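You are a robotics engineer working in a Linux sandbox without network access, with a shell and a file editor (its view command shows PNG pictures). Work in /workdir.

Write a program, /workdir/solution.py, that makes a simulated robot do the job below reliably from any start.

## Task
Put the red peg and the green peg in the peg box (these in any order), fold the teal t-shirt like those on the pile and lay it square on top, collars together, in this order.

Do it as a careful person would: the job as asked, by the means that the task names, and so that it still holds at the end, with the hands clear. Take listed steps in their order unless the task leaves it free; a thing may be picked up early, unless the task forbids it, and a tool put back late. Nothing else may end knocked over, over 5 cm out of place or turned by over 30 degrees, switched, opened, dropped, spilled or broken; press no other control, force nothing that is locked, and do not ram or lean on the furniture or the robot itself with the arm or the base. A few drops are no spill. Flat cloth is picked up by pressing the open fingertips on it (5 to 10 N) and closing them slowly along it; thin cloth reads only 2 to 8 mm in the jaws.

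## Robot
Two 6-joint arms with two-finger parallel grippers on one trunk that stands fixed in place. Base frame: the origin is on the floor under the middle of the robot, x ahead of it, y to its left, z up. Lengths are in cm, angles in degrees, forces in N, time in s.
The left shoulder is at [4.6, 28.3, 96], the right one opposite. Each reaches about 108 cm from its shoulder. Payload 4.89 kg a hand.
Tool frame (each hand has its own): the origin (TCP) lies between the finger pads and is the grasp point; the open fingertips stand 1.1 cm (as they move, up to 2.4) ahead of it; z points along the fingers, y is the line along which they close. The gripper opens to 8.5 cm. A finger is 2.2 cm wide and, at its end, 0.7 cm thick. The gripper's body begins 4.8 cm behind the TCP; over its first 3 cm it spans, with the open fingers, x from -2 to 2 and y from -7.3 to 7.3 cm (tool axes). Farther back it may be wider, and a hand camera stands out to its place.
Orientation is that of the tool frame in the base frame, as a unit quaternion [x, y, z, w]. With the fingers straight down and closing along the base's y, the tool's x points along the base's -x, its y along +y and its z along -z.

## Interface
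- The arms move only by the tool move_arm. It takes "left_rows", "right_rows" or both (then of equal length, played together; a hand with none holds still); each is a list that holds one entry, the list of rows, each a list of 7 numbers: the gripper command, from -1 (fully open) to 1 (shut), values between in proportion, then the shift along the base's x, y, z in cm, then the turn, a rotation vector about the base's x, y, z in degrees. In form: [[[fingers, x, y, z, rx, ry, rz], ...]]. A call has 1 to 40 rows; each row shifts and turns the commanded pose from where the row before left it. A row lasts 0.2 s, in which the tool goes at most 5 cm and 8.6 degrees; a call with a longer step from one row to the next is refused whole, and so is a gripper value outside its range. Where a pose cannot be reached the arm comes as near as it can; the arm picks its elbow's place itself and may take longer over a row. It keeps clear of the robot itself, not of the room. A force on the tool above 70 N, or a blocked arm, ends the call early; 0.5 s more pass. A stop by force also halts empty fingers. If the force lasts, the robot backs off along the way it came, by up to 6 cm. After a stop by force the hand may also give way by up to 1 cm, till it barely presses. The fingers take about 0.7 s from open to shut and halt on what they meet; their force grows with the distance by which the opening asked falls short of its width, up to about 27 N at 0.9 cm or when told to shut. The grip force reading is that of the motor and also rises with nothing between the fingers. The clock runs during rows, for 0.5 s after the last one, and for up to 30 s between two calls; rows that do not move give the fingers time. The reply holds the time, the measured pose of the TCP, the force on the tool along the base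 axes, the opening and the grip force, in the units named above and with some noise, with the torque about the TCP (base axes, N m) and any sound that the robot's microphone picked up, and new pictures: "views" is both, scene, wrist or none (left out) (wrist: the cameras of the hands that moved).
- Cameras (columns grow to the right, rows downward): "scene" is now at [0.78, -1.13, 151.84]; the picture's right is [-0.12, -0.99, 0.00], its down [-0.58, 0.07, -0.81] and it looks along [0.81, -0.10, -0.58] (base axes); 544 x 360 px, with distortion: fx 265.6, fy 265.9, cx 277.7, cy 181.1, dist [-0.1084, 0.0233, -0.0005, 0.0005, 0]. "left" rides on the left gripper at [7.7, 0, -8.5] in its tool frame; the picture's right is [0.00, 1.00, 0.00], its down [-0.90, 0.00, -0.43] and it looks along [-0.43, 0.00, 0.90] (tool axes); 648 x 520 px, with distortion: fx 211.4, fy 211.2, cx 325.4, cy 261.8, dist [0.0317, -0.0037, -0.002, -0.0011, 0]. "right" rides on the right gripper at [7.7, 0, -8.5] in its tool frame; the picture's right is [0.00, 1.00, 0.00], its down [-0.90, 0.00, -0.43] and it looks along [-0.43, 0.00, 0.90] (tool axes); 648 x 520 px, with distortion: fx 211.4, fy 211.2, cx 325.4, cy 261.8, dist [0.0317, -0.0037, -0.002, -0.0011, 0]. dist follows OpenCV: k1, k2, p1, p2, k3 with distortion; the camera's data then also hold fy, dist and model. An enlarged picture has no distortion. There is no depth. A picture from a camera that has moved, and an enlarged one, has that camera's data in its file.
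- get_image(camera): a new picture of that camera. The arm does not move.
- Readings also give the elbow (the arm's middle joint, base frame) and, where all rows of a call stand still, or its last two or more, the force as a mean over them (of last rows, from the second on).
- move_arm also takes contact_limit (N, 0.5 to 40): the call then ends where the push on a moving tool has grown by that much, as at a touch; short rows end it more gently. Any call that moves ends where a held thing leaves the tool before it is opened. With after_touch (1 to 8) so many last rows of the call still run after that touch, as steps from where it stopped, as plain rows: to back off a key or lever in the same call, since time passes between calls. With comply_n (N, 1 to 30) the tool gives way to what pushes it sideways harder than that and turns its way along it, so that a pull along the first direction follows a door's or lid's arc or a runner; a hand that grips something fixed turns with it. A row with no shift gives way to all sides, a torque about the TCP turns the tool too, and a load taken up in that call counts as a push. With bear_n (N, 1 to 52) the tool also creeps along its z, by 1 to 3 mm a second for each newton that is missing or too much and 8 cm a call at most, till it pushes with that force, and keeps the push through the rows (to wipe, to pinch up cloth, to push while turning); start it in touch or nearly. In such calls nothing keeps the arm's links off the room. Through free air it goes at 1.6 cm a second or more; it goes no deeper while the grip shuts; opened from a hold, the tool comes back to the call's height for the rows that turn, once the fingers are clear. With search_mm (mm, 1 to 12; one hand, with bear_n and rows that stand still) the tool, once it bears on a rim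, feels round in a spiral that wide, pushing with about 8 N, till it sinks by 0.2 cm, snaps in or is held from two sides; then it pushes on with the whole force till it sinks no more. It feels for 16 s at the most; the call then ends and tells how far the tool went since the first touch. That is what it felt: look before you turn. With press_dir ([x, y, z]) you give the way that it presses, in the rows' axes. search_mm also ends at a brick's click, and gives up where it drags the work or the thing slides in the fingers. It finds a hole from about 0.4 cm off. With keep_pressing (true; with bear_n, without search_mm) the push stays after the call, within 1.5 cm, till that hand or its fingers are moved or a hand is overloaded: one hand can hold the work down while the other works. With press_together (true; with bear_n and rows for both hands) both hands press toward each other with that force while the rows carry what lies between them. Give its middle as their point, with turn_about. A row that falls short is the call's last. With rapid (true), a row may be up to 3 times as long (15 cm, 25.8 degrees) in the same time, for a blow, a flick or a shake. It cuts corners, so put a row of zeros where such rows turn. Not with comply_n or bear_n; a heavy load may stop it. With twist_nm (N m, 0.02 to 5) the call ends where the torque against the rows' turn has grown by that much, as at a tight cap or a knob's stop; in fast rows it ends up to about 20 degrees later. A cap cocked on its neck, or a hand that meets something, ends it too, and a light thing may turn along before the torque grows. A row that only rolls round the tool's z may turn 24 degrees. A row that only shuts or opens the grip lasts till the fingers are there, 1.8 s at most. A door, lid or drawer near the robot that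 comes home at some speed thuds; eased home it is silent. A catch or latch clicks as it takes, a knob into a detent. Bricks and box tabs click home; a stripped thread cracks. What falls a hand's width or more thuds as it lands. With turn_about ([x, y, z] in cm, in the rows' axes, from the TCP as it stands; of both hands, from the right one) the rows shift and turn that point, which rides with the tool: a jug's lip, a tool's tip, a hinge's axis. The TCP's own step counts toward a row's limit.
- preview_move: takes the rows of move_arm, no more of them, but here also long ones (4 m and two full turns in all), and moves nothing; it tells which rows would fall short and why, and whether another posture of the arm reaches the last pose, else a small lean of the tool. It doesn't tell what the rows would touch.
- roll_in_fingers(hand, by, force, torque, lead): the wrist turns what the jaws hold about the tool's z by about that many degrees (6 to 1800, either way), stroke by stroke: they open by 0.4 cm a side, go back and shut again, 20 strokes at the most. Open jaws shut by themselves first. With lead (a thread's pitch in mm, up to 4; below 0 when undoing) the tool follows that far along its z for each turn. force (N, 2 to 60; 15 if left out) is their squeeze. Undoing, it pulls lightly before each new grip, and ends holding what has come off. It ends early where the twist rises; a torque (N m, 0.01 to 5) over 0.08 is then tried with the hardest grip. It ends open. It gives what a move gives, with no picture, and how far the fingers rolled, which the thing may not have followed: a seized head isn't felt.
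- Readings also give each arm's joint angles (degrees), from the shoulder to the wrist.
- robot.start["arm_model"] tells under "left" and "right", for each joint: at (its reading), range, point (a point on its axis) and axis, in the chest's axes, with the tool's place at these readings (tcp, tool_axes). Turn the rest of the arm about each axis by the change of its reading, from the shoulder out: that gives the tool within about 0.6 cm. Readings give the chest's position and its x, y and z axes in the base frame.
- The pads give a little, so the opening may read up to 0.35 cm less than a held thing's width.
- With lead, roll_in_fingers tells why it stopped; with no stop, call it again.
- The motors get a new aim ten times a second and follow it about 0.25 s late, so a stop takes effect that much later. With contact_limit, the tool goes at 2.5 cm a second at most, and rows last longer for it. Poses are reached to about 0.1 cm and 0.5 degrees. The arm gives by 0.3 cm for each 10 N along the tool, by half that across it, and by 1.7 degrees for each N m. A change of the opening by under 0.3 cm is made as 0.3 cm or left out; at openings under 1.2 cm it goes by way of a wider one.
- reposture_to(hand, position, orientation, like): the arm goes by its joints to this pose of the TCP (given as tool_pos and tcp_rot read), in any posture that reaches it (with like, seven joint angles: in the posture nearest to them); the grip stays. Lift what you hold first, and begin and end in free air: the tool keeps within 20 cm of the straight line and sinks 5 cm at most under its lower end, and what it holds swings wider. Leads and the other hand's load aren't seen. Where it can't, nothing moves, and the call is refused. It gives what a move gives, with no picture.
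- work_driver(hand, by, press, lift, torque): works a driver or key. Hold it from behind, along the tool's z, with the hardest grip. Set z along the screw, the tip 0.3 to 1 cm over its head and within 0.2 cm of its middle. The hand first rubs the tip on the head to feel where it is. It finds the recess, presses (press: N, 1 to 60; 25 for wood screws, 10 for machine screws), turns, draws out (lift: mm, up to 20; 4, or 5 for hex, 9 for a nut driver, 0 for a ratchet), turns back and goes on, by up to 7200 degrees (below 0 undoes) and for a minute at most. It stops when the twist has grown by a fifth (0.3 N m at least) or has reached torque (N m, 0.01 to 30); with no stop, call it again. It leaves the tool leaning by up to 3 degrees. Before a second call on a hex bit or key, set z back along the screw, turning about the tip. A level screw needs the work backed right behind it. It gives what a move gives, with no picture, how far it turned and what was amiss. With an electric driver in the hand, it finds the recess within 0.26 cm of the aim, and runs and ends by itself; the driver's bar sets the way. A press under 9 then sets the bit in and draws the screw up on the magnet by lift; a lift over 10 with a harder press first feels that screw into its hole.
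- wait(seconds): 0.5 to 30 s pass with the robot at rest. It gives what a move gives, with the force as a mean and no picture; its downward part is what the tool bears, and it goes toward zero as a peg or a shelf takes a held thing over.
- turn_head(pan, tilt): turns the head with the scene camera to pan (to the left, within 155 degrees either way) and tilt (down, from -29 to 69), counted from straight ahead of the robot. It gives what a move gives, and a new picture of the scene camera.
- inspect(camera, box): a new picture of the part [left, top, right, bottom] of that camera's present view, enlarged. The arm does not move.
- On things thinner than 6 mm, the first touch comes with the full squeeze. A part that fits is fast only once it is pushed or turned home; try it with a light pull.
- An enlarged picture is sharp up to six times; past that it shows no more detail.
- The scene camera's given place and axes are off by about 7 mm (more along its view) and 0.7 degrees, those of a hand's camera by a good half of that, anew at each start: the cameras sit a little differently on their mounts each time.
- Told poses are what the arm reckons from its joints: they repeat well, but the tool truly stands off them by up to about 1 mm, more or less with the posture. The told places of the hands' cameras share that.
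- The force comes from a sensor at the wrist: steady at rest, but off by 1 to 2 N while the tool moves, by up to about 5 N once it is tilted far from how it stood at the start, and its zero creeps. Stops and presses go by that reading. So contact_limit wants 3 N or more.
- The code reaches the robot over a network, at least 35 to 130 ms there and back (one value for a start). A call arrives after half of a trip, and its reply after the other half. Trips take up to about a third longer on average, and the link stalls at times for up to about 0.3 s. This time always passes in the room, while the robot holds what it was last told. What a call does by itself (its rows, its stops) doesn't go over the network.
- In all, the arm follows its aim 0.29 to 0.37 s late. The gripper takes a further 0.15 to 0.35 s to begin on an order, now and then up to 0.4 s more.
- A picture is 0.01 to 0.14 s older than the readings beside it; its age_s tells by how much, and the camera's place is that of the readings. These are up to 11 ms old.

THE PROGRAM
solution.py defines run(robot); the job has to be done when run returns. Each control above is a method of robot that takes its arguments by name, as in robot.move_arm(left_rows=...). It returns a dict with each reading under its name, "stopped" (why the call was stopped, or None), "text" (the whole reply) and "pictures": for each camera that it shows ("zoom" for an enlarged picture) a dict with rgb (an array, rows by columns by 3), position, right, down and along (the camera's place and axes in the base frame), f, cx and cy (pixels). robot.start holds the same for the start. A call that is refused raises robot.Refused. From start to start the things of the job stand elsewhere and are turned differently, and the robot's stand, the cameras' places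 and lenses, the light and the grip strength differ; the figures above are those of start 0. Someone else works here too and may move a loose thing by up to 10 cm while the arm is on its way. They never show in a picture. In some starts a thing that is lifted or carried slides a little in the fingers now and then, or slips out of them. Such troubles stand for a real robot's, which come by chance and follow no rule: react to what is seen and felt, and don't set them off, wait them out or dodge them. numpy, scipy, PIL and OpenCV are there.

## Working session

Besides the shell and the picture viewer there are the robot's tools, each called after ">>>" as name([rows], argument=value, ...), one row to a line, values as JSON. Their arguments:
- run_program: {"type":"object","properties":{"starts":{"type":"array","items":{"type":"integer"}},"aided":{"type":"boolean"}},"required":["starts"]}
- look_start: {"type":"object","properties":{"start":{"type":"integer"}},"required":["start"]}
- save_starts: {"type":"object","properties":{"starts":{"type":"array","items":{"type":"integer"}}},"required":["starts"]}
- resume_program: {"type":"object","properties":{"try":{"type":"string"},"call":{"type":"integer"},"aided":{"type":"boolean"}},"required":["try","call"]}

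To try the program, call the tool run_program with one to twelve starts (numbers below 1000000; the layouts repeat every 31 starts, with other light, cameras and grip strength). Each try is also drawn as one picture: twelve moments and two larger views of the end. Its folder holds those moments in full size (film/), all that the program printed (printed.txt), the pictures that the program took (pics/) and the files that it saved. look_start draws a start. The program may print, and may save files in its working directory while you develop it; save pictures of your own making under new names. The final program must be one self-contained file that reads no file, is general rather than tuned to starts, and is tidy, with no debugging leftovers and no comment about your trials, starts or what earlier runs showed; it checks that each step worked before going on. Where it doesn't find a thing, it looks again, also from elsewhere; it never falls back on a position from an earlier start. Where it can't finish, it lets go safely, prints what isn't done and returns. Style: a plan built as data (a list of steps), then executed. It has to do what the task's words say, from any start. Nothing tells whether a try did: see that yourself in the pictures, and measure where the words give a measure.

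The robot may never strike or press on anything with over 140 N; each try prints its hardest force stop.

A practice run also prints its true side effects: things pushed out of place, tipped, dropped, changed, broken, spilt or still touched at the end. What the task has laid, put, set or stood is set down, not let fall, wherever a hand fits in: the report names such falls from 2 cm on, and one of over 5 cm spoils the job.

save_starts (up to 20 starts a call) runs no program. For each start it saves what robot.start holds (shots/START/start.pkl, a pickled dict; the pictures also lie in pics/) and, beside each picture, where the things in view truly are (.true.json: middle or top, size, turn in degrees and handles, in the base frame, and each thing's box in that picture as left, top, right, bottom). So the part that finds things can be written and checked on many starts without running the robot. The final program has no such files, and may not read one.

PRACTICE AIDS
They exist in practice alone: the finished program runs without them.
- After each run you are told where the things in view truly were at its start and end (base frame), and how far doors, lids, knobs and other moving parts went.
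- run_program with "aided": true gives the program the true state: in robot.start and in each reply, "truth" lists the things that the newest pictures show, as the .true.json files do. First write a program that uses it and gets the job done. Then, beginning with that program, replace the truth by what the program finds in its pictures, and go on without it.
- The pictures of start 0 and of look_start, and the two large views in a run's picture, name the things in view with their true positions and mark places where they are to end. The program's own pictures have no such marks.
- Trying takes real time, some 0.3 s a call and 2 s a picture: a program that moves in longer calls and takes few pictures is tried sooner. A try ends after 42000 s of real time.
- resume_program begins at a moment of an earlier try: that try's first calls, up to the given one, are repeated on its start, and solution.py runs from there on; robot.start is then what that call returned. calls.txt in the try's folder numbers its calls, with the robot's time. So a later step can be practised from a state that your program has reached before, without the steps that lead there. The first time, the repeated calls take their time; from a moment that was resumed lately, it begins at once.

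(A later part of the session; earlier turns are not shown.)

```bash
cd /workdir/dev; cat hooks.py; echo ------; cat k.py; echo -----; cat v1.py; echo -----; cat build.sh; echo ----; cat mock.py; echo ----; cat mockall.sh; echo; cat sh2.py; cat tv2.py; ls ../runs; ls ../runs/014* | head -30
```

```text
# ================= development wrapper =================
import sys, time, pickle, traceback
_LOG = open('log.txt', 'w')
def log(*a): _LOG.write(' '.join(map(str, a)) + '\n'); _LOG.flush()
def _r(x, n=1): return str(np.round(np.asarray(x, float), n).tolist()).replace(' ', '')
def _s(v):
    if isinstance(v, Rect): return 'R(%s,%.0f,%.1fx%.1f)' % (_r(v.origin[:2]), v.az, v.length, v.width)
    if isinstance(v, Frame): return 'F(%s,%.0f)' % (_r(v.origin[:2]), v.az)
    if isinstance(v, (float, np.floating)): return '%.2f' % v
    if isinstance(v, tuple): return '(' + ','.join(_s(x) for x in v) + ')'
    if isinstance(v, np.ndarray): return _r(v) if v.size < 7 else '.'
    return str(v) if v is None or isinstance(v, (str, int, bool)) else '.'
_SKIP = ('move', 'travel', 'picture', 'view', 'f', 'call', '<lambda>', 'run', '_run', '<module>', 'look_at_lane', 'look')
def _where():
    f, names = sys._getframe(2), []
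    while f and f.f_code.co_name != '_main':
        if f.f_globals is globals(): names.append(f.f_code.co_name)
        f = f.f_back
    keep = [n for n in names if n not in _SKIP]
    return '.'.join(keep[:2][::-1]) + ('~' if 'travel' in names else '')
class Proxy:
    def __init__(s, robot): s.r = robot; s.start = robot.start; s.Refused = robot.Refused; s.n = 0; s.t0 = time.time(); s.truth = {}; s.scene = robot.start['pictures'].get('scene')
    def __getattr__(s, name):
        def call(**kw):
            w = _where(); s.n += 1; r = getattr(s.r, name)(**kw); hs = [h for h in HANDS if h + '_rows' in kw]
            for t in r.get('truth') or []:
                if t['name'] != 'folded t-shirt' or t['centre'][2] > 78.5: s.truth[t['name']] = t
            if hs and (not w.endswith('~') or r['stopped']):
                log(s.n, w, 'n%d t%.1f r%d' % (len(kw[hs[0] + '_rows'][0]), r['clock'], time.time() - s.t0),
                    *['%s%s F%s o%.2f' % (h[0], _r(r[h + '_tool_pos']), _r(r[h + '_wrist_force'], 0), r[h + '_opening']) for h in hs],
                    (r['stopped'] or '')[:100], [l[:160] for l in r['text'].split('\n') if 'short' in l or 'reach' in l or 'sound' in l] or '')
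            for cam, p in (r.get('pictures') or {}).items():
                if cam == 'scene': s.scene = p
                nm = '%03d_%s' % (s.n, w.split('.')[-1].replace('~', '')); p = dict(p, truth=r.get('truth')); pickle.dump(p, open(nm + '.pkl', 'wb'))
                t = [t for t in r.get('truth') or [] if 'teal' in t['name']]
                log(s.n, 'PIC', nm, cam, 't%.1f' % r.get('clock', 0), *([_r(t[0]['own_corners']), _r(t[0]['neck']), t[0]['top_z']] if t and CLOTH[0] else []))
            if hs and CLOTH[0] and ZOOM[0] and not w.endswith('~') and w.split('.')[-1] not in NOZOOM and r[hs[0] + '_opening'] < 5:
                zs = max(r[h + '_tool_pos'][2] for h in hs) - 74; job = JOB[0]
                look(s, job.lane.at(18, -12 if 'stack' in w else 0, 4 if zs < 25 else 18), 62 if zs < 25 else 80, w.split('.')[-1])
            return r
        return call
CLOTH = [False]; VAR = {}
def _watch(cls, name, after=None, before=None):
    g = getattr(cls, name)
    def f(self, *a, **k):
        if before: before(self, *a)
        v = g(self, *a, **k)
        if after: after(self, v, *a)
        return v
    setattr(cls, name, f)
def _err(job, thing, v):
    t = job.robot.truth.get({'box': 'peg box', 'pile': 'folded t-shirt', 'red': 'red peg', 'green': 'green peg'}.get(thing))
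    if t and v: return 'err %s %.0f tilt %s z %s' % (_r(v.origin[:2] - t['centre'][:2]), wrap(v.az - t['yaw'], 90), t['tilt'], t['centre'][2])
    return ''
def look(px, centre, size, nm):
    p = px.scene; c = project(p, np.array([centre]))[0]; d = size * p['f'] / np.linalg.norm(centre - p['position'])
    r = px.r.inspect(camera='scene', box=[int(max(c[0] - d * .6, 0)), int(max(c[1] - d * .5, 0)), int(min(c[0] + d * .6, 543)), int(min(c[1] + d * .5, 359))])
    px.n += 1; nm = '%03d_z_%s' % (px.n, nm); pickle.dump(dict(list(r['pictures'].values())[0], truth=r.get('truth')), open(nm + '.pkl', 'wb'))
    t = [t for t in r.get('truth') or [] if 'teal' in t['name']]
    log(px.n, 'ZOOM', *([_r(t[0]['own_corners']), _r(t[0]['neck']), t[0]['top_z']] if t else []))
JOB = []; ZOOM = [True]; NOZOOM = ('pinch', 'touch', 'slide_pile', 'restore_pile', 'move_box')
_watch(Job, 'detect', lambda j, v, thing, p, *a: log('   see', thing, _s(v), _err(j, thing, v)) if len(a) < 3 or a[1] < 60 or not v else None)
_watch(Job, 'track_pile', lambda j, v, *a: log('   track', _s(v), _err(j, 'pile', v)))
_watch(Top, 'fit', lambda j, v, *a: log('   fit', _s(v)))
_watch(Job, 'touch', lambda j, v, *a: log('   touch', _s(v)))
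_watch(Job, 'survey', lambda j, v: log('   table', _s(j.table), _s(j.table_span), _s(j.z)))
_watch(Job, 'make_room', lambda j, v: log('   lane', _s(j.lane), _s(reach(j.lane, 4)), _s((j.fold_length, j.fold_width))))
_see_packet = see_packet
def see_packet(*a):
    v = _see_packet(*a); log('   packet', _s(v)); return v
_watch(Job, 'fold_in', None, lambda j, *a: log('   fold_in', _s(a)))
_watch(Job, 'spread', None, lambda j: CLOTH.__setitem__(0, True))
_print = print
def print(*a): log('PRINT', *a); _print(*a)
_run = run
def _main(robot):
    robot = Proxy(robot); setup(robot)
    for i, st in enumerate(PLAN):
        def f(job, *a, st=st):
            JOB[:] = [job]; log('STEP', st.name, 'call', robot.n); pickle.dump({k: (('F', v.__dict__) if isinstance(v, Frame) else v) for k, v in job.__dict__.items() if k not in ('robot', 'arms')} | {'_opening': job.arms.opening}, open('state%03d.st' % robot.n, 'wb'))
            return getattr(Job, st.action.__name__ if st.action.__name__ != 'f' else '', st.action)(job, *a)
        f.orig = st.action; PLAN[i] = st._replace(action=f)
    for i, st in enumerate(PLAN):
        if st.again_from: PLAN[i] = st._replace(again_from=[s.action for s in PLAN if s.action.orig is st.again_from][0])
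    try: _run(robot)
    except Exception as e: log(traceback.format_exc()); _print('CRASH', repr(e))
def run(robot): _main(robot)
def setup(robot): pass
def which(robot, keys):
    p = np.array(robot.start['left_tool_pos'] + robot.start['right_tool_pos'] + list(robot.start['pictures']['scene']['position']))
    return min(keys, key=lambda n: np.abs(p - keys[n]).sum())
def few_tries(n=1):
    for i, st in enumerate(PLAN):
        if st.action.__name__ in ('turn_over', 'fold_sides', 'fold_half'): PLAN[i] = st._replace(tries=n)
def lenient(*names):
    for name in names:
        def f(self, *a, g=getattr(Job, name), name=name):
            try: return g(self, *a)
            except Trouble as e:
                if 'hand has no' in str(e): raise
                print('(ignored)', name, e)
        setattr(Job, name, f)
------
KEYS = {0: [56.3, 23.4, 105.8, 63.7, -29.8, 106.7, 0.8, -1.1, 151.8], 1: [67.7, 19.9, 99.8, 51.8, -21.4, 105.8, 0.2, -1.2, 150.7], 2: [40.7, 44.6, 100.7, 47.4, 0.3, 110.5, -0.0, 3.0, 151.0], 3: [49.1, 53.9, 104.8, 55.7, -6.3, 109.3, 0.2, 2.3, 151.0], 4: [63.2, 22.7, 104.2, 65.7, -25.2, 102.5, 0.3, -0.3, 150.7], 5: [62.2, 18.6, 102.3, 64.6, -25.2, 100.9, 0.4, 0.3, 150.8], 6: [65.3, 31.5, 107.0, 51.0, -23.2, 106.2, 0.6, -0.0, 151.1], 7: [60.2, 23.1, 101.9, 67.3, -32.5, 99.8, 0.4, 0.4, 150.8], 8: [62.7, 50.5, 100.7, 60.6, -12.3, 100.7, 0.0, 2.2, 150.7], 9: [48.1, 39.6, 108.8, 55.8, -5.8, 101.0, -0.1, 2.6, 150.6], 10: [53.3, 42.5, 102.8, 55.8, -5.1, 103.8, 0.2, 1.3, 150.7], 11: [54.6, 12.6, 104.8, 52.7, -43.1, 105.9, 0.2, -1.6, 150.8], 12: [48.3, 36.7, 108.8, 55.9, -2.1, 103.2, -0.2, 3.0, 150.7], 13: [63.5, 7.9, 100.8, 50.7, -44.2, 109.2, 0.2, -2.1, 150.9], 14: [60.8, 24.6, 105.1, 64.6, -38.6, 102.9, 0.5, -1.3, 151.3], 15: [53.2, 17.8, 108.0, 63.4, -36.8, 104.1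, 0.4, -0.4, 150.9], 16: [62.5, 46.7, 101.1, 55.9, -4.8, 101.5, 0.0, 2.3, 150.7], 17: [44.4, 40.7, 104.3, 54.9, -11.3, 108.0, -0.5, 3.2, 150.2], 18: [60.0, 36.5, 108.6, 63.6, -23.7, 107.3, 0.9, -1.7, 152.4], 19: [54.4, 13.5, 104.7, 50.2, -39.1, 101.6, 0.4, -1.8, 151.2], 20: [64.7, 42.0, 102.8, 54.4, -13.3, 110.2, 0.0, 2.0, 150.5], 21: [60.2, 50.2, 103.4, 55.1, -10.2, 99.9, -0.4, 2.6, 150.2], 22: [55.1, 10.2, 101.7, 47.7, -49.6, 105.6, 0.1, -2.2, 150.8], 23: [58.7, 26.2, 107.7, 52.9, -18.4, 104.0, 0.4, 0.5, 150.8], 24: [42.6, 41.8, 105.0, 56.0, -2.9, 102.2, -0.1, 2.7, 150.8], 25: [51.0, 48.4, 104.8, 47.2, 4.6, 108.7, -0.5, 3.5, 150.6], 26: [51.9, 32.8, 106.0, 63.2, -19.1, 109.8, 0.1, 1.9, 150.6], 27: [57.1, 44.5, 102.4, 55.7, -6.1, 103.9, -0.0, 2.3, 150.6], 28: [63.6, 13.9, 105.7, 64.9, -45.4, 108.8, 0.5, -2.3, 151.8], 29: [44.1, 42.2, 106.2, 56.0, -0.7, 109.6, -0.8, 4.2, 150.6], 30: [55.9, 49.4, 107.3, 55.9, -3.8, 109.0, -0.3, 2.8, 150.5]}
-----
def setup(robot):
    global ROLL, PACKET_PINCH
    n = which(robot, KEYS); few_tries(1); lenient('fold_sides', 'measure_packet')
    for i, st in enumerate(PLAN):
        if st.action.__name__ in ('spread', 'stack'): PLAN[i] = st._replace(tries=2)
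    ROLL = 45 if n in (2, 5) else 90
    PACKET_PINCH = Pinch(*{3: (6.5, 6, 15), 5: (6.5, 7.5, 15), 11: (4.4, 5, 15)}.get(n, (5.2, 6, 15))); log('start', n, ROLL, PACKET_PINCH)
-----
#!/bin/bash
# build.sh [extra.py]: development build;  build.sh final: clean build
cd /workdir/dev; cat p1_base.py p2_vision.py p3_job.py > core.py
if [ "$1" = final ]; then cp core.py ../solution.py; else cat core.py hooks.py $1 > ../solution.py; fi
----
import sys,os,pickle,json,io,contextlib,numpy as np,cv2
from scipy.spatial.transform import Rotation as Rot
from lay import layout
import core as C
from core import vec,Frame,Rect,UP,heading,gap,wrap
COL=dict(table=(165,125,80),floor=(150,138,115),teal=(80,130,135),blue=(42,70,108),red=(130,42,30),green=(60,105,55),white=(175,170,150))
HALF=[(2,0),(0,6),(4.6,14.4),(11,26.2),(21.1,20.6),(19.2,17),(46.4,17)]
def sym(h): return h+[(t,-s) for t,s in h[::-1]]
class Refused(Exception): pass
class M:
    Refused=Refused
    def __init__(s,n):
        s.start=pickle.load(open(f'/workdir/shots/{n}/start.pkl','rb')); s.st={k:v for k,v in s.start.items() if k!='pictures'}; s.st['text']=''
        th,o,eu,ev,a=layout(n); s.T=Frame((*o,74),a); s.T=s.T.moved(.5); rng=np.random.default_rng(n); s.rng=rng
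        F=lambda t,d=0:Frame((*t['centre'][:2],74),t['yaw']+d)
        s.o=dict(red=F(th['red peg']),green=F(th['green peg']),box=F(th['peg box']),pile=F(th['folded t-shirt'],90) if 'folded t-shirt' in th else s.T.moved(rng.uniform(19,32),rng.uniform(-42,-36),rng.uniform(-24,24)))
        s.home={k:s.o[k] for k in ('box','pile')}
        s.shirt=[s.T.at(24+a,b,.5) for a,b in ((0,14.6),(6,8),(11.4,3.4),(7,-6),(.6,-13.4),(-6,-8),(-12.4,-3.4),(-7,7))]; s.print=None; s.held={}; s.w={h:8.5 for h in C.HANDS}; s.worst={}; s.folds=0; s.pan=0; s.onpile=None; s.calls=0
    def tip(s,h): R=Rot.from_quat(s.st[h+'_tcp_rot']); return vec(*s.st[h+'_tool_pos'])+C.tip_lead(s.w[h])*R.apply(UP),R
    def hf(s,h): p,R=s.tip(h); return Frame((*p[:2],74),C.azimuth(R.as_matrix()[:,1]))
    def stack(s):
        f=sys._getframe(2); d={}
        while f: d.setdefault(f.f_code.co_name,f.f_locals); f=f.f_back
        return d
    def move_arm(s,rapid=False,contact_limit=None,**kw):
        st=s.stack(); hs=[h for h in C.HANDS if h+'_rows' in kw]; n=len(kw[hs[0]+'_rows'][0]); assert 1<=n<=40; s.st['stopped']=None; s.calls+=1
        nm=[k for k in st if k not in ('move','travel','call','f','view','pinch')][0]+('~' if 'travel' in st else '')
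        job=st['move']['self'] and [v['self'] for v in st.values() if type(v.get('self')).__name__=='Job'][0]
        for i in range(n):
            for h in hs:
                r=kw[h+'_rows'][0][i]; assert np.linalg.norm(r[1:4])<=(15 if rapid else 5) and np.linalg.norm(r[4:])<=(25.8 if rapid else 8.6) and -1<=r[0]<=1,r
                s.st[h+'_tool_pos']=(vec(*s.st[h+'_tool_pos'])+r[1:4]).tolist(); s.st[h+'_tcp_rot']=(Rot.from_rotvec(r[4:],degrees=True)*Rot.from_quat(s.st[h+'_tcp_rot'])).as_quat()
                w0=s.w[h]; s.w[h]=w=(1-r[0])*4.25; p,R=s.tip(h); m=C.slack(h,p,R)
                if m<-0.15: s.worst[nm+':'+h[0]]=min(s.worst.get(nm+':'+h[0],9),round(m,1))
                cam=p-2.4*R.apply(UP)+R.apply(vec(7.7,0,-8.5))
                if cam[2]<74+3.9 and s.T.local(cam)[0]>-2: s.worst[nm+':cam']=round(cam[2]-74,1)
                onp=(np.abs(s.o['pile'].local(p))<(12,10.7)).all(); floor=80.2 if onp else 74
                def grab(*ks): s.held[h]=[(k,s.hf(h).local(s.o[k].origin),s.o[k].az-s.hf(h).az) for k in ks]
                s.st[h+'_opening']=max(w,s.st[h+'_opening'] if h in s.held and w<.01 else 0)
                if w<.01<=w0:
                    k=[k for k in ('red','green') if gap(s.o[k].origin,p)<1.5 and p[2]<75.3]
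                    if k: grab(k[0]); s.st[h+'_opening']=1.4
                    elif 'move_box' in st: grab('box',*[k for k in ('red','green') if gap(s.o[k].origin,s.o['box'].origin)<5]); s.st[h+'_opening']=.3
                    elif 'pinch' in st: grab(); s.st[h+'_opening']=.25
                if w0<.01<=w and h in s.held:
                    del s.held[h]; L=job.lane
                    PK=sym([(-12,10.4),(12,10.4)])
                    if h=='right' and 'spread' in st:
                        S=L.moved(51,-3,180+s.rng.uniform(-8,8)); s.shirt=[S.at(t,x,.5) for t,x in sym([(12,0),(12,25),(22.1,20.6),(21.2,17.2),(48.7,17.2)])]; s.print=S.moved(21.7)
                    if h=='right' and 'turn_over' in st:
                        s.print=None; s.S=L.moved(.2,.5,1); s.shirt=[s.S.at(t,x,.5) for t,x in sym([(1.1,0),(0,5.5),(4.1,14.4),(9,22),(21.5,17.5),(25,16),(48.7,10.2)])]; s.folds=0
                    if 'fold_in' in st:
                        s.folds+=1
                        if s.folds==2: s.shirt=[s.S.at(t,x,.5) for t,x in sym([(1.1,0),(0,5.5),(2.2,10.2),(48.7,10.2)])]
                    if h=='right' and 'fold_half' in st: s.shirt=[s.S.at(t+17,x,1) for t,x in PK]
                    if h=='right' and 'stack' in st: s.onpile=PK
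                if 'fold_half' in st and h in s.held and p[2]>90: s.shirt=[s.S.at(t,x,.5) for t,x in sym([(5,0),(5,10.4),(29,10.4)])]
                if 'stack' in st and h in s.held and p[2]>88: s.shirt=[s.S.at(t,x,.5) for t,x in sym([(12,0),(12,10.4),(16,10.4)])]
                if 'spread' in st and len(s.held)==1 and h in s.held and p[2]>105: L=job.lane; s.shirt=[L.at(15+a,b+(4 if p[1]-L.origin[1]>15 else 0),.5) for a,b in ((0,-11),(4,-4),(7,12),(-7,12),(-4,-5))]
                if cam[2]<80.2+2.6 and (np.abs(s.o['pile'].local(cam))<(14.5,13.2)).all(): s.worst[nm+':campile']=round(cam[2]-80.2,1)
                if 'slide_pile' in st and onp and p[2]-C.corner_drop(R)<79.9 and h not in s.held: grab('pile')
                if 'slide_pile' in st or 'track_pile' in st:
                    if p[2]>81 and h in s.held: del s.held[h]
                for k,l,a in s.held.get(h,[]): s.o[k]=s.hf(h).moved(l[0],l[1],a)
                if contact_limit and p[2]-C.corner_drop(R)<floor: s.st[h+'_tool_pos'][2]+=floor-p[2]+C.corner_drop(R); s.st['stopped']='touch'
            if s.st['stopped']: break
        if 'restore_pile' in st and 'travel' not in st: e=st['restore_pile']['self'].pile; s.o['pile']=Frame(e.origin,e.az).moved(*s.rng.normal(0,.4,2),s.rng.normal(0,1.5))
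        s.st['clock']+=n*.2+.7
        return dict(s.st)
    def turn_head(s,pan,tilt): s.pan=pan; return s.get_image('scene')
    def inspect(s,camera,box): return s.get_image(camera)
    def get_image(s,camera):
        if camera=='scene': al=heading(s.pan)*.766-UP*.643; rt=heading(s.pan-90); p=dict(position=vec(1,0,151.8),right=rt,down=np.cross(al,rt),along=al,f=266,cx=272,cy=180); W,H=544,360
        else:
            R=Rot.from_quat(s.st[camera+'_tcp_rot']); p=dict(position=vec(*s.st[camera+'_tool_pos'])+R.apply(vec(7.7,0,-8.5)),right=R.apply(vec(0,1,0)),down=R.apply(vec(-.903,0,-.43)),along=R.apply(vec(-.43,0,.903)),f=211,cx=324,cy=260); W,H=648,520
        X,Y=np.meshgrid((np.arange(W)-p['cx'])/p['f'],(np.arange(H)-p['cy'])/p['f']); D=p['along']+X[...,None]*p['right']+Y[...,None]*p['down']; im=np.zeros((H,W,3),np.uint8); im[:]=COL['floor']
        def draw(P,c):
            P=np.array(P); k=(P[0,2]-p['position'][2])/np.minimum(D[...,2],-1e-3); Q=p['position'][:2]+k[...,None]*D[...,:2]; lo=P[:,:2].min(0)-1; sz=((P[:,:2].max(0)+1-lo)*8).astype(int)
            m=np.zeros(sz[::-1],np.uint8); cv2.fillPoly(m,[((P[:,:2]-lo)*8).round().astype(np.int32)],1); im[cv2.remap(m,((Q-lo)*8).astype(np.float32),None,cv2.INTER_NEAREST)>0]=COL[c]
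        rc=lambda f,a,b,h:[f.at(x*a/2,y*b/2,h) for x,y in ((1,1),(-1,1),(-1,-1),(1,-1))]
        draw(rc(s.T.moved(40),80,130,0),'table'); draw(rc(s.o['box'],11,13,3.5),'blue')
        for k in ('red','green'): draw(rc(s.o[k],7.2,1.6,.8),k)
        if not s.onpile: draw(s.shirt,'teal')
        if s.print: draw(rc(s.print,8,8,.5),'red')
        draw(rc(s.o['pile'],23,21.3,5.2),'white'); draw(rc(s.o['pile'].moved(-7.5),7,7,5.2),'red')
        if s.onpile: draw([s.o['pile'].at(a,b,7.2) for a,b in s.onpile],'teal')
        if camera!='scene':
            for sg in (1,-1):
                x=22*s.w[camera]/2; cv2.fillPoly(im,[np.array([(324+sg*a,b) for a,b in ((x-10,300),(x+12,300),(x+240,520),(0,520),(0,420),(x-20,400))],np.int32)],(22,22,22))
        p['rgb']=im; s.st['clock']+=.2; return dict(pictures={camera:p},text='',stopped=None)
if __name__=='__main__':
    D='/workdir/tmp/'+os.environ.get('MD','mock'); os.makedirs(D,exist_ok=True); os.chdir(D)
    for n in sys.argv[1:]:
        os.system('rm -f *.pkl *.st'); g={'__name__':'sol'}; exec(compile(open('/workdir/solution.py').read(),'/workdir/solution.py','exec'),g); m=M(int(n)); out=io.StringIO()
        with contextlib.redirect_stdout(out): g['run'](m)
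        lane=[l.strip() for l in open('log.txt') if 'lane' in l and 'F(' in l] if os.path.exists('log.txt') else ''
        print(n,'t%d c%d'%(m.st['clock'],m.calls),lane and lane[0][5:30],out.getvalue().replace('\n','|')[:130],{k:float(v) for k,v in m.worst.items()},[round(gap(m.o[k].origin,m.home[k].origin),1) for k in m.home],flush=True)
----
#!/bin/bash
cd /workdir/dev; L=${@:-$(seq 0 30)}; A=(); B=(); i=0; for n in $L; do if ((i++%2)); then A+=($n); else B+=($n); fi; done
(MD=mock OMP_NUM_THREADS=1 python3 mock.py ${A[@]} > ../tmp/m1.txt 2>&1 &  MD=mock2 OMP_NUM_THREADS=1 python3 mock.py ${B[@]} > ../tmp/m2.txt 2>&1; wait); cat ../tmp/m1.txt ../tmp/m2.txt | sort -n | cut -c1-260

import sys,glob,re,os
from cam import *
# usage: sh2.py run starts regex first last [w]   (k-th pictures whose names match)
run=sys.argv[1]; starts=sys.argv[2].split(','); rx=sys.argv[3]; ks=eval('['+sys.argv[4].replace(':','*range(',1).replace(':',',')+(')' if ':' in sys.argv[4] else '')+']') if sys.argv[4][0]==':' else eval('['+sys.argv[4]+']'); W=int(sys.argv[5]) if len(sys.argv)>5 else 300; H=int(W*.8); tiles=[]
for s in starts:
    fs=[f for f in sorted(glob.glob(f'../runs/{run}_start{s}/*.pkl')) if re.search(rx,os.path.basename(f))]
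    for k in ks:
        try: im=cv2.resize(pickle.load(open(fs[k],'rb'))['rgb'],(W,H),interpolation=cv2.INTER_AREA); n=os.path.basename(fs[k])[:-4]
        except Exception: im=np.zeros((H,W,3),np.uint8); n=''
        im=im.copy(); cv2.putText(im,s+' '+n,(2,12),0,.42,(255,255,0),1); tiles.append(im)
C=int(sys.argv[6]) if len(sys.argv)>6 else len(ks); tiles+=[tiles[0]*0]*(-len(tiles)%C)
save('a',np.vstack([np.hstack(tiles[i:i+C]) for i in range(0,len(tiles),C)]))
import sys,glob,re,os
from cam import *
# usage: tv2.py run starts regex idx u0 u1 v0 v1 scale [cols] [z]  (top views in the lane's frame)
run=sys.argv[1]; starts=sys.argv[2].split(','); rx=sys.argv[3]; ks=eval('['+sys.argv[4]+']'); u0,u1,v0,v1,S=map(float,sys.argv[5:10]); S=int(S); tiles=[]
Z=float(sys.argv[11]) if len(sys.argv)>11 else 74.6
for s in starts:
    d=f'../runs/{run}_start{s}'; m=re.search(r'lane F\(\[([-\d.]+),([-\d.]+)\]',open(d+'/log.txt').read()); x,y=round(float(m[1])),round(float(m[2])); b=(x+u0,x+u1,y+v0,y+v1)
    fs=[f for f in sorted(glob.glob(d+'/*.pkl')) if re.search(rx,os.path.basename(f))]
    for k in ks:
        try:
            im=top(pickle.load(open(fs[k],'rb')),*b,s=S,z=Z).copy(); n=os.path.basename(fs[k])[:-4]; im=np.clip(im*(150/np.percentile(im,60)*.8),0,255).astype(np.uint8)
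            for u in range(int(np.ceil(u0/5)*5),int(u1),5):
                for v in range(int(np.ceil(v0/5)*5),int(v1),5): cv2.circle(im,(int((v1-v)*S),int((u1-u)*S)),1+(u==0 or v==0),(255,255,255),-1)
        except Exception as e: im=np.zeros((int((u1-u0)*S),int((v1-v0)*S),3),np.uint8); n=''
        cv2.putText(im,s+' '+n,(2,12),0,.42,(0,0,0),1); tiles.append(im)
C=int(sys.argv[10]) if len(sys.argv)>10 else len(ks); tiles+=[tiles[0]*0]*(-len(tiles)%C)
save('a',np.vstack([np.hstack(tiles[i:i+C]) for i in range(0,len(tiles),C)]))
004_start4
005_start4
006_start0
006_start11
006_start13
006_start15
006_start19
006_start2
006_start22
006_start25
006_start28
006_start29
006_start3
006_start9
008_start128
008_start159
008_start35
008_start4
008_start66
008_start97
009_start128
009_start159
009_start35
009_start4
009_start66
009_start97
010_start0
010_start11
010_start14
010_start21
010_start22
010_start5
011_start0
011_start11
011_start2
011_start4
011_start5
011_start9
012_start0
012_start11
012_start2
012_start4
012_start5
012_start9
013_start0
013_start11
013_start2
013_start4
013_start5
013_start9
014_start0
014_start11
014_start2
014_start3
014_start4
014_start5
../runs/014_start0:
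002_glance.pkl
003_glance.pkl
005_survey.pkl
009_find.pkl
011_find.pkl
013_take_peg.pkl
018_carry_peg.pkl
023_find.pkl
025_find.pkl
027_find.pkl
029_find.pkl
031_take_peg.pkl
040_find.pkl
042_find.pkl
044_take_peg.pkl
049_carry_peg.pkl
054_find.pkl
056_find.pkl
058_find.pkl
060_find.pkl
062_find.pkl
069_find.pkl
071_spread.pkl
075_z_spread.pkl
077_spread.pkl
081_z_spread.pkl
083_z_spread.pkl
085_z_spread.pkl
087_find_hem.pkl
```

```bash
cd /workdir/dev; ls old; grep -n "def " old/p3_job.py | sed -n 25,60p; sed -n '/def turn_over/,/def stack/p' old/p3_job.py
```

```text
hooks.py
mock.py
p1_base.py
p2_vision.py
p3_job.py
291:    def make_room(self):
300:        def shifts(left):
303:        def merit(left):
317:    def move_box(self, goal):
346:    def restore_box(self):
353:    def track_pile(self, expected):
379:    def slide_pile(self, goal):
400:    def fetch_pile(self):
409:    def restore_pile(self):
431:    def pinch(self, spots, opening=3.2, height=0.05, clear=10.0):
440:    def check_hold(self, hands=HANDS):
444:    def let_go(self):
461:    def take_corner(self, hand, top, blob, direction, bite=2.8):
476:    def over_the_edge(self, width, left=0.0):
481:    def lay_stretched(self):
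504:    def find_edge(self, top, blob, line, slant):
511:    def pinch_edge(self, edge, depth, width):
518:    def lay_by_hem(self, hem):
537:    def slide_on(self, distance):
551:    def shake_out(self, collar):
570:    def fit_shirt(self, half_width):
576:    def spread(self):
602:    def fold_in(self, side, t, edge):
624:    def edge_at(self, side, t):
628:    def fold_sides(self):
643:    def fold_half(self):
668:    def measure_packet(self):
675:    def stack(self):
683:        def hands(frame, ahead, up, leans, step=4.9):
688:        def leans_for(frame, ahead, up):
707:    def check_stack(self):
744:def run(robot):
```

```bash
cd /workdir/dev; ls ../runs/013_start0 | tr '\n' ' ' | cut -c1-3000; echo; ls ../runs/014_start2 | tr '\n' ' '; cat cam.py
```

```text
002_glance.pkl 003_glance.pkl 005_survey.pkl 009_find.pkl 011_find.pkl 013_take_peg.pkl 018_carry_peg.pkl 023_find.pkl 025_find.pkl 027_find.pkl 029_find.pkl 031_take_peg.pkl 040_find.pkl 042_find.pkl 044_take_peg.pkl 049_carry_peg.pkl 054_find.pkl 056_find.pkl 058_find.pkl 060_find.pkl 062_find.pkl 069_find.pkl 071_lay_stretched.pkl 075_z_lay_stretched.pkl 077_lay_stretched.pkl 081_z_lay_stretched.pkl 083_z_lay_stretched.pkl 085_z_lay_stretched.pkl 087_fit_shirt.pkl 091_z_lay_by_hem.pkl 093_z_lay_by_hem.pkl 095_z_lay_by_hem.pkl 099_fit_shirt.pkl 103_z_fold_in.pkl 107_z_fold_in.pkl 111_z_fold_in.pkl 115_z_fold_in.pkl 117_fit_shirt.pkl 121_z_fold_half.pkl 122_fold_half.pkl 124_z_fold_half.pkl 126_z_fold_half.pkl 128_measure_packet.pkl 130_find.pkl 132_track_pile.pkl 137_track_pile.pkl 139_measure_packet.pkl 143_z_stack.pkl 145_z_stack.pkl 147_z_stack.pkl 149_check_stack.pkl 151_track_pile.pkl 155_track_pile.pkl 159_track_pile.pkl 161_find.pkl 168_find.pkl calls.txt film.png log.txt printed.txt solution.py state000.st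 state007.st state025.st state056.st state069.st state099.st state117.st state128.st state137.st state149.st state159.st state168.st 

002_glance.pkl 003_glance.pkl 005_survey.pkl 009_find.pkl 011_find.pkl 013_take_peg.pkl 018_carry_peg.pkl 023_find.pkl 025_find.pkl 027_find.pkl 029_find.pkl 031_take_peg.pkl 036_carry_peg.pkl 041_find.pkl 043_find.pkl 045_find.pkl 047_find.pkl 049_find.pkl 051_track_pile.pkl 056_track_pile.pkl 058_spread.pkl 062_z_spread.pkl 064_spread.pkl 068_z_spread.pkl 070_z_spread.pkl 072_z_spread.pkl 074_find_hem.pkl 078_z_turn_over.pkl 080_z_turn_over.pkl 082_z_flip.pkl 084_z_turn_over.pkl 086_z_flip.pkl 088_z_turn_over.pkl 090_z_slide_on.pkl 092_z_slide_on.pkl 094_z_slide_on.pkl 096_fit_shirt.pkl 100_z_flip.pkl 104_z_flip.pkl 106_fit_shirt.pkl 110_z_fold_half.pkl 111_lying_cloth.pkl 113_z_lay_collar.pkl 115_z_lay_collar.pkl 117_measure_packet.pkl 119_track_pile.pkl 124_track_pile.pkl 128_z_stack.pkl 129_lying_cloth.pkl 131_z_stack.pkl 133_z_stack.pkl 135_measure_packet.pkl 137_z_let_go.pkl 141_z_stack.pkl 142_lying_cloth.pkl 144_z_stack.pkl 146_z_stack.pkl 148_measure_packet.pkl 150_z_let_go.pkl 152_track_pile.pkl 156_track_pile.pkl calls.txt film film.png log.txt pics printed.txt solution.py state000.st state007.st state025.st state043.st state056.st state074.st state094.st state106.st state117.st state124.st state137.st state150.st state156.st import numpy as np, cv2, json, pickle
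def load(path):
    p=json.load(open(path.replace('.png','.json'))); p={k:(np.array(v) if isinstance(v,list) else v) for k,v in p.items()}
    p['rgb']=cv2.imread(path)[:,:,::-1].copy(); return p
def project(p,P):
    d=np.asarray(P,float)-p['position']; z=d@p['along']; zz=np.maximum(z,1e-3); x=d@p['right']/zz; y=d@p['down']/zz
    r2=x*x+y*y
    if p.get('dist') is not None:
        k1,k2,p1,p2,k3=p['dist']; g=1+k1*r2+k2*r2**2+k3*r2**3
        x,y=x*g+2*p1*x*y+p2*(r2+2*x*x), y*g+p1*(r2+2*y*y)+2*p2*x*y
    u=p['f']*x+p['cx']; v=p.get('fy',p['f'])*y+p['cy']
    bad=(z<=0)|(r2>4.5)
    return np.stack([np.where(bad,-1e4,u),np.where(bad,-1e4,v)],-1)
def top(p,x0,x1,y0,y1,s=6,z=74.):
    xs=x1-(np.arange(round((x1-x0)*s))+.5)/s; ys=y1-(np.arange(round((y1-y0)*s))+.5)/s
    X,Y=np.meshgrid(xs,ys,indexing='ij')
    uv=project(p,np.stack([X,Y,X*0+z],-1)).astype(np.float32)
    return cv2.remap(p['rgb'],uv[...,0],uv[...,1],cv2.INTER_CUBIC)
def grid(im,x0,x1,y0,y1,s=6,d=10):
    im=im.copy()
    for x in range(int(np.ceil(x0/d))*d,int(x1)+1,d):
        r=int((x1-x)*s); cv2.putText(im,str(x),(0,r),0,.4,(255,255,0),1)
        for y in range(int(np.ceil(y0/d))*d,int(y1)+1,d): cv2.drawMarker(im,(int((y1-y)*s),r),(255,255,255),0,5)
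    for y in range(int(np.ceil(y0/d))*d,int(y1)+1,d): cv2.putText(im,str(y),(int((y1-y)*s)-8,10),0,.4,(255,255,0),1)
    return im
def save(n,im): cv2.imwrite('/workdir/tmp/'+n+'.png',im[:,:,::-1])
```

```bash
cd /workdir/dev; sed -n 476,742p old/p3_job.py
```

```text
    def over_the_edge(self, width, left=0.0):
        """Keys that hang the held shirt before the table and draw it up over the edge, which smooths it."""
        lane = self.lane.moved(0, left)
        return [pair(lane, ahead, up, width) for ahead, up in ((-6, 30), (-4, 16), (6, 9), (24, 8))]

    def lay_stretched(self):
        """Hang the shirt by a corner, take the corner that trails, and lay it stretched between the two."""
        arms, lane, span = self.arms, self.lane, CORNER_HOLD
        left = lane.local(self.places['shirt'])[1]
        self.take_corner('left', *self.look_at_lane(10, 36, left + 4 * self.first_side), self.first_side * lane.y)
        rot = tool(lane.az - 60)
        arms.move({'left': (self.above(arms.tip('left'), 18),)}, {'left': (lane.at(15, -6, 62), rot), 'step': 6}, pause(3),
                  {'left': (lane.at(15, -8, TRAIL[0]),)}, {'left': (lane.at(15, TRAIL[1], 35), rot), 'step': 3.5}, pause())
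        self.check_hold(['left'])
        end = lane.at(14, TRAIL[1] - 29)
        top = Top(self.view(end - 2 * lane.y, 22, 0, 0, 'right', lane.az), end, self.z + 0.5, 30)
        blob = max(top.blobs(top.cleaned(top.teal, 0.4), 30, 1e4), key=np.sum, default=None)
        if blob is None:
            raise Trouble('cannot see the trailing corner')
        self.take_corner('right', top, blob, -lane.y, 2.1)
        arms.move({'right': (lane.at(14, -10, 20),), 'left': (lane.at(14, 24, 42),)},
                  pair(lane, 10, 42, span - 8), pair(lane, 2, 37, span), pause())
        self.check_hold()
        arms.move(*self.over_the_edge(span, -1), {'left': (lane.at(38, 23, 1.5),), 'right': (lane.at(38, 23 - span, 9),)},
                  {'right': (lane.at(38, -20, 2),)})
        self.check_hold()
        arms.move(jaws(4.5, rows=2), pause())

    def find_edge(self, top, blob, line, slant):
        """The frame of a piece of the shirt's outline, if it lies free and on the robot's side."""
        guesses = [Frame(point - 6 * heading(az + 90)[:2], az) for point in top.contour(blob)[::4]
                   for az in self.lane.az + np.arange(-slant, slant + 1, 6)]
        edge, misfit = top.fit(blob, line, guesses, self.z)
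        return edge if misfit < 0.45 else None

    def pinch_edge(self, edge, depth, width):
        spots = pair(edge, depth + 0.8, 0, width)
        for hand, (point, rot) in spots.items():
            leaned = upright(hand, [point], edge.az + 90)
            spots[hand] = (point, rot if slack(hand, point, rot) > 0.8 or leaned is None else leaned)
        self.pinch(spots)

    def lay_by_hem(self, hem):
        """Take the shirt by its hem and draw it onto the table again, the other way round."""
        arms, lane, width = self.arms, self.lane, 2 * HEM_HOLD
        self.pinch_edge(hem, 0, width)
        width += 0.5
        for far in np.arange(SHIRT_LENGTH + 1, 20, -1):
            tilt = least_tilt(lambda t: listed(pair(lane, far, 2.5, width, t)), most=36)
            if tilt is not None:
                break
        arms.move({hand: (self.above(arms.tip(hand), 8),) for hand in HANDS}, pair(lane, 14, 30, width),
                  pair(lane, 12, 49, width), dict(pair(lane, -6, 49, width), step=3), pause(2))
        self.check_hold()
        arms.move(*self.over_the_edge(width), dict(pair(lane, far - 6, 4, width, tilt or 0), step=4),
                  dict(pair(lane, far, 2.2, width, tilt or 0), step=2))
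        self.check_hold()
        arms.move(jaws(3, rows=2), pause(), pair(lane, far, 7, width, tilt or 0))
        if far < SHIRT_LENGTH - 1:
            self.slide_on(SHIRT_LENGTH + 1 - far)

    def slide_on(self, distance):
        """Press on the flat shirt with both hands and slide it farther onto the table."""
        for end in np.arange(39.0, 20.0, -1):
            rots = {hand: upright(hand, [self.lane.at(end, 11 * SIDE[hand])], self.lane.az) for hand in HANDS}
            if all(rot is not None for rot in rots.values()):
                break
        else:
            raise Trouble('the shirt is out of reach')
        over, down, on = ({hand: (self.lane.at(ahead, 11 * SIDE[hand], up + corner_drop(rot)), rot, 6.0)
                           for hand, rot in rots.items()}
                          for ahead, up in ((end - distance, 2.2), (end - distance, 0.05), (end, 0.05)))
        self.travel(over, 8)
        self.arms.move(dict(down, rows=2), pause(), dict(on, step=1.5))

    def shake_out(self, collar):
        """Take the shirt by its shoulders, swing it out over the table and draw it back flat."""
        arms, lane, width = self.arms, self.lane, 2 * SHOULDER_HOLD
        self.pinch_edge(collar, collar_edge(SHOULDER_HOLD), width)
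        width += 0.5
        for far in np.arange(40.0, 20.0, -1):
            tilt = least_tilt(lambda t: [pose for ahead, up in SHAKE for pose in listed(pair(lane, far + ahead, up, width, t))],
                              25, 45 if far > 35 else 61)
            if tilt:
                break
        swing = [dict(pair(lane, far + ahead, up, width, tilt or 55), step=14.9) for ahead, up in SHAKE]
        arms.move({hand: (self.above(arms.tip(hand), 10),) for hand in HANDS}, pair(lane, 14, 34, width),
                  pair(lane, 14, 47, width, 25), dict(swing[0], step=3), pause(4))
        self.check_hold()
        arms.move(*swing[1:])
        arms.move(dict(pair(lane, 12, 4, width, 20), step=4), dict(pair(lane, 6.5, 1, width, 20), step=2.5))
        self.check_hold()
        arms.move(jaws(4, rows=2), pause(), pair(lane, 3.5, 1.5, width, 20))

    def fit_shirt(self, half_width):
        top, blob = self.look_at_lane(9, 40)
        guesses = [self.lane.moved(ahead, left, angle) for ahead in (0, 2, 4) for left in (-3, 0, 3) for angle in (-6, 0, 6)]
        self.shirt, misfit = top.fit(blob, shirt_line(half_width), guesses, self.z)
        return top, blob, misfit

    def spread(self):
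        self.lay_stretched()
        for attempt in range(4):
            top, blob, _ = self.fit_shirt(BODY_HALF_WIDTH)
            t, s = np.moveaxis(self.shirt.local(top.grid), -1, 0)
            body = (t > 6) & (t < SHIRT_LENGTH - 2) & (np.abs(s) < BODY_HALF_WIDTH - 1.5) & top.seen
            if top.area(body & ~blob) < 30 and abs(wrap(self.shirt.az - self.lane.az)) < 12:
                if top.area(blob & top.red) > 15:
                    self.first_side = -1
                    raise Trouble('the shirt lies face up')
                self.outline = self.shirt.local(top.grid[blob])
                return
            if attempt == 3:
                break
            hem = self.find_edge(top, blob, HEM_EDGE, 36)
            collar = None if hem else self.find_edge(top, blob, COLLAR_EDGE, 72)
            if hem:
                self.lay_by_hem(hem)
            elif collar:
                self.shake_out(collar)
            else:
                break
        raise Trouble('the shirt does not lie flat')

    # ------------------------------------------------------------ folding

    def fold_in(self, side, t, edge):
        """Pinch the shirt's edge at t and turn it over the line of the side fold."""
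        shirt, line = self.shirt, self.fold_width / 2 - 0.3
        radius = edge - 2.4 - line
        out = side * shirt.y
        ways = []
        for along in np.arange(t, t - 8, -1.0):
            spots = [shirt.at(along, side * (edge - 0.8)), shirt.at(along, side * (line - radius - 1), 1)]
            ways = [(hand, upright(hand, spots, shirt.az), spots[0]) for hand in HANDS]
            ways = sorted((way for way in ways if way[1] is not None), key=lambda way: gap(way[2], arm_base(way[0])))
            if ways:
                break
        if not ways:
            raise Trouble("the shirt's side is out of reach")
        hand, rot, spot = ways[0]
        self.pinch({hand: (spot, rot)})
        hinge = shirt.at(along, side * line)
        arc = [{hand: (hinge + radius * (a * out + b * UP) + UP,), 'step': 4} for a, b in ((0.9, 0.55), (0.1, 0.85), (-0.6, 0.55))]
        end = hinge - radius * out + (1.2 + corner_drop(rot)) * UP
        self.arms.move(*arc, {hand: (end,), 'step': 3}, {hand: (end - 0.5 * out, None, 3.5), 'rows': 2}, pause(2),
                       {hand: (end - 2 * out,)})

    def edge_at(self, side, t):
        across = side * self.outline[np.abs(self.outline[:, 0] - t) < 1.1, 1]
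        return np.percentile(across, 99) if len(across) else 0.0

    def fold_sides(self):
        for t in (HEM_PINCH, SLEEVE_PINCH):
            for side in (1, -1):
                self.fold_in(side, t, self.edge_at(side, t))
        half = self.fold_width / 2
        for attempt in range(4):
            top, blob, misfit = self.fit_shirt(half)
            self.outline = self.shirt.local(top.grid[blob])
            edge, side, t = max((self.edge_at(side, t), side, t) for side in (1, -1) for t in np.arange(5.0, 42.0))
            if edge < half + 2.6 and misfit < 0.85:
                return
            if attempt == 3 or edge < half + 2.6:
                raise Trouble('the sides are not folded straight')
            self.fold_in(side, t, edge + 0.5)

    def fold_half(self):
        """Draw the strip nearer by its collar end, and turn that end over onto the hem."""
        arms, strip = self.arms, self.shirt
        depth, opening, width = COLLAR_PINCH
        lean = 14
        self.pinch(pair(strip, depth - opening / 2, 0, width, 0, lean), opening, 0.1)
        line = strip.moved(-self.lane.local(strip.origin)[0])
        free = self.fold_length - depth + 0.5
        hem = 3 + SHIRT_LENGTH - self.fold_length - 0.8
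        arms.move(dict(pair(line, 6, 8, width, 0, lean), step=3), dict(pair(line, -1, 15, width, 0, lean), step=3),
                  dict(pair(line, -5, 18, width, 0, lean), step=2), pause())
        self.check_hold()
        top = Top(self.picture('left'), line.at(hem), self.z + 0.6, 22)
        points = line.local(top.grid[top.cleaned(top.teal, 0.5)])
        points = points[np.abs(points[:, 1]) < 5]
        if len(points):
            hem = np.clip(np.percentile(points[:, 0], 99), hem - 5, hem + 5)
        crease = hem - (SHIRT_LENGTH - self.fold_length - 0.8)
        arc = [dict(pair(line, crease + a * free, b * free + 1.5, width, 0, lean), step=step)
               for a, b, step in ((0.05, 0.85, 4.9), (0.6, 0.62, 4.9), (0.9, 0.22, 4.9), (1.0, 0.05, 2))]
        arms.move(*arc, pause())
        self.check_hold()
        arms.move(jaws(4, rows=2), pause(2), dict(pair(line, crease + free + 3.5, 2.2, width, 0, lean), step=1.5))
        self.measure_packet()

    def measure_packet(self):
        top, blob = self.look_at_lane(8, 28)
        self.packet = top.rect(blob, self.z).facing(self.lane.az)
        if (abs(self.packet.width - self.fold_width) > 4.5 or abs(self.packet.length - self.fold_length) > 4
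                or top.area(blob) < 0.78 * self.packet.width * self.packet.length):
            raise Trouble('the fold is not square')

    def stack(self):
        """Take the folded shirt by its collar end, through all layers, and lay it on the pile."""
        arms = self.arms
        self.measure_packet()
        packet, pile = self.packet, self.pile
        depth, opening, width = PACKET_PINCH
        hold = packet.length / 2 - depth

        def hands(frame, ahead, up, leans, step=4.9):
            key = {hand: (frame.at(ahead, SIDE[hand] * width / 2, up),
                          turn(frame.x, -SIDE[hand] * leans[hand]) * tool(frame.az - 90)) for hand in HANDS}
            return dict(key, step=step)

        def leans_for(frame, ahead, up):
            return {hand: least_tilt(lambda lean: [(hand, *hands(frame, ahead, up, dict.fromkeys(HANDS, lean))[hand])], 14) or 34
                    for hand in HANDS}

        leans = leans_for(packet, hold + opening / 2, 0.5)
        spots = hands(packet, hold + opening / 2, 0, leans)
        self.pinch({hand: spots[hand] for hand in HANDS}, opening, 0.15)
        hang, top = packet.length - depth, self.pile_height
        arms.move(hands(packet, hold - 1, 7, leans, 3), hands(packet, hold - 9, hang, leans, 4),
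                  hands(packet, hold - 12, hang + top + 4, leans))
        self.check_hold()
        near, leans = hold - hang, leans_for(pile, hold + 1, top + 2)
        drape = [(near - 1, hang, 2), (near + 0.3 * hang, 0.75 * hang, 3), (near + 0.7 * hang, 0.35 * hang, 3), (hold, 2.2, 2)]
        arms.move(hands(pile, near - 2, top + hang + 4, leans, 4), pause(2),
                  *[hands(pile, ahead, top + up, leans, step) for ahead, up, step in drape], pause())
        self.check_hold()
        arms.move(jaws(4, rows=2), pause(2), hands(pile, hold + 3.5, top + 2.6, leans, 1.5))
        self.check_stack()

    def check_stack(self):
        pile = self.pile
        top = Top(self.view(pile.origin, 32, -2), pile.origin, self.z + self.pile_height + 1, 32)
        blob = see_shirt(top)
        if blob is None:
            raise Trouble('the shirt is not on the pile')
        line = pile.local(top.contour(blob)[::6])
        clockwise = np.sum(line[:-1, 0] * line[1:, 1] - line[:-1, 1] * line[1:, 0]) < 0
        self.rider = list(line if clockwise else line[::-1])
        edges = np.abs(np.percentile(pile.local(top.grid[blob]), [0.5, 99.5], axis=0))
        if np.abs(edges - vec(self.fold_length, self.fold_width) / 2).max() > 2.3:
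            raise Trouble('the shirt is not square on the pile')


TRAIL = (58, 34)
HEM_PINCH, SLEEVE_PINCH = 36.0, 13.0
COLLAR_PINCH = (5.4, 4.4, 18.0)
PACKET_PINCH = (4.4, 5.2, 15.0)

Step = namedtuple('Step', 'name action arguments tries again_from tidying', defaults=((), 2, None, False))

PLAN = [
    Step('look over the table', Job.survey),
    Step('put the red peg in the box', Job.stow_peg, ('red',)),
    Step('put the green peg in the box', Job.stow_peg, ('green',)),
    Step('make room for folding', Job.make_room),
    Step('spread the shirt face down', Job.spread, tries=5),
    Step('fold its sides in', Job.fold_sides, tries=3, again_from=Job.spread),
    Step('fold it in half', Job.fold_half, tries=3, again_from=Job.spread),
    Step('bring the pile within reach', Job.fetch_pile),
    Step('lay the shirt on the pile', Job.stack, tries=1),
    Step('push the pile back', Job.restore_pile, tidying=True),
    Step('put the box back', Job.restore_box, tidying=True),
    Step('take the hands clear', Job.park, tidying=True),
]
```

```bash
cd /workdir/dev; rm -f ../tmp/a.png; python3 tv2.py 013 0,2,4,5,9,11 'fit_shirt|measure_packet' 1,2,3 -4 56 -32 32 4 6
```

```text
(no output)
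```

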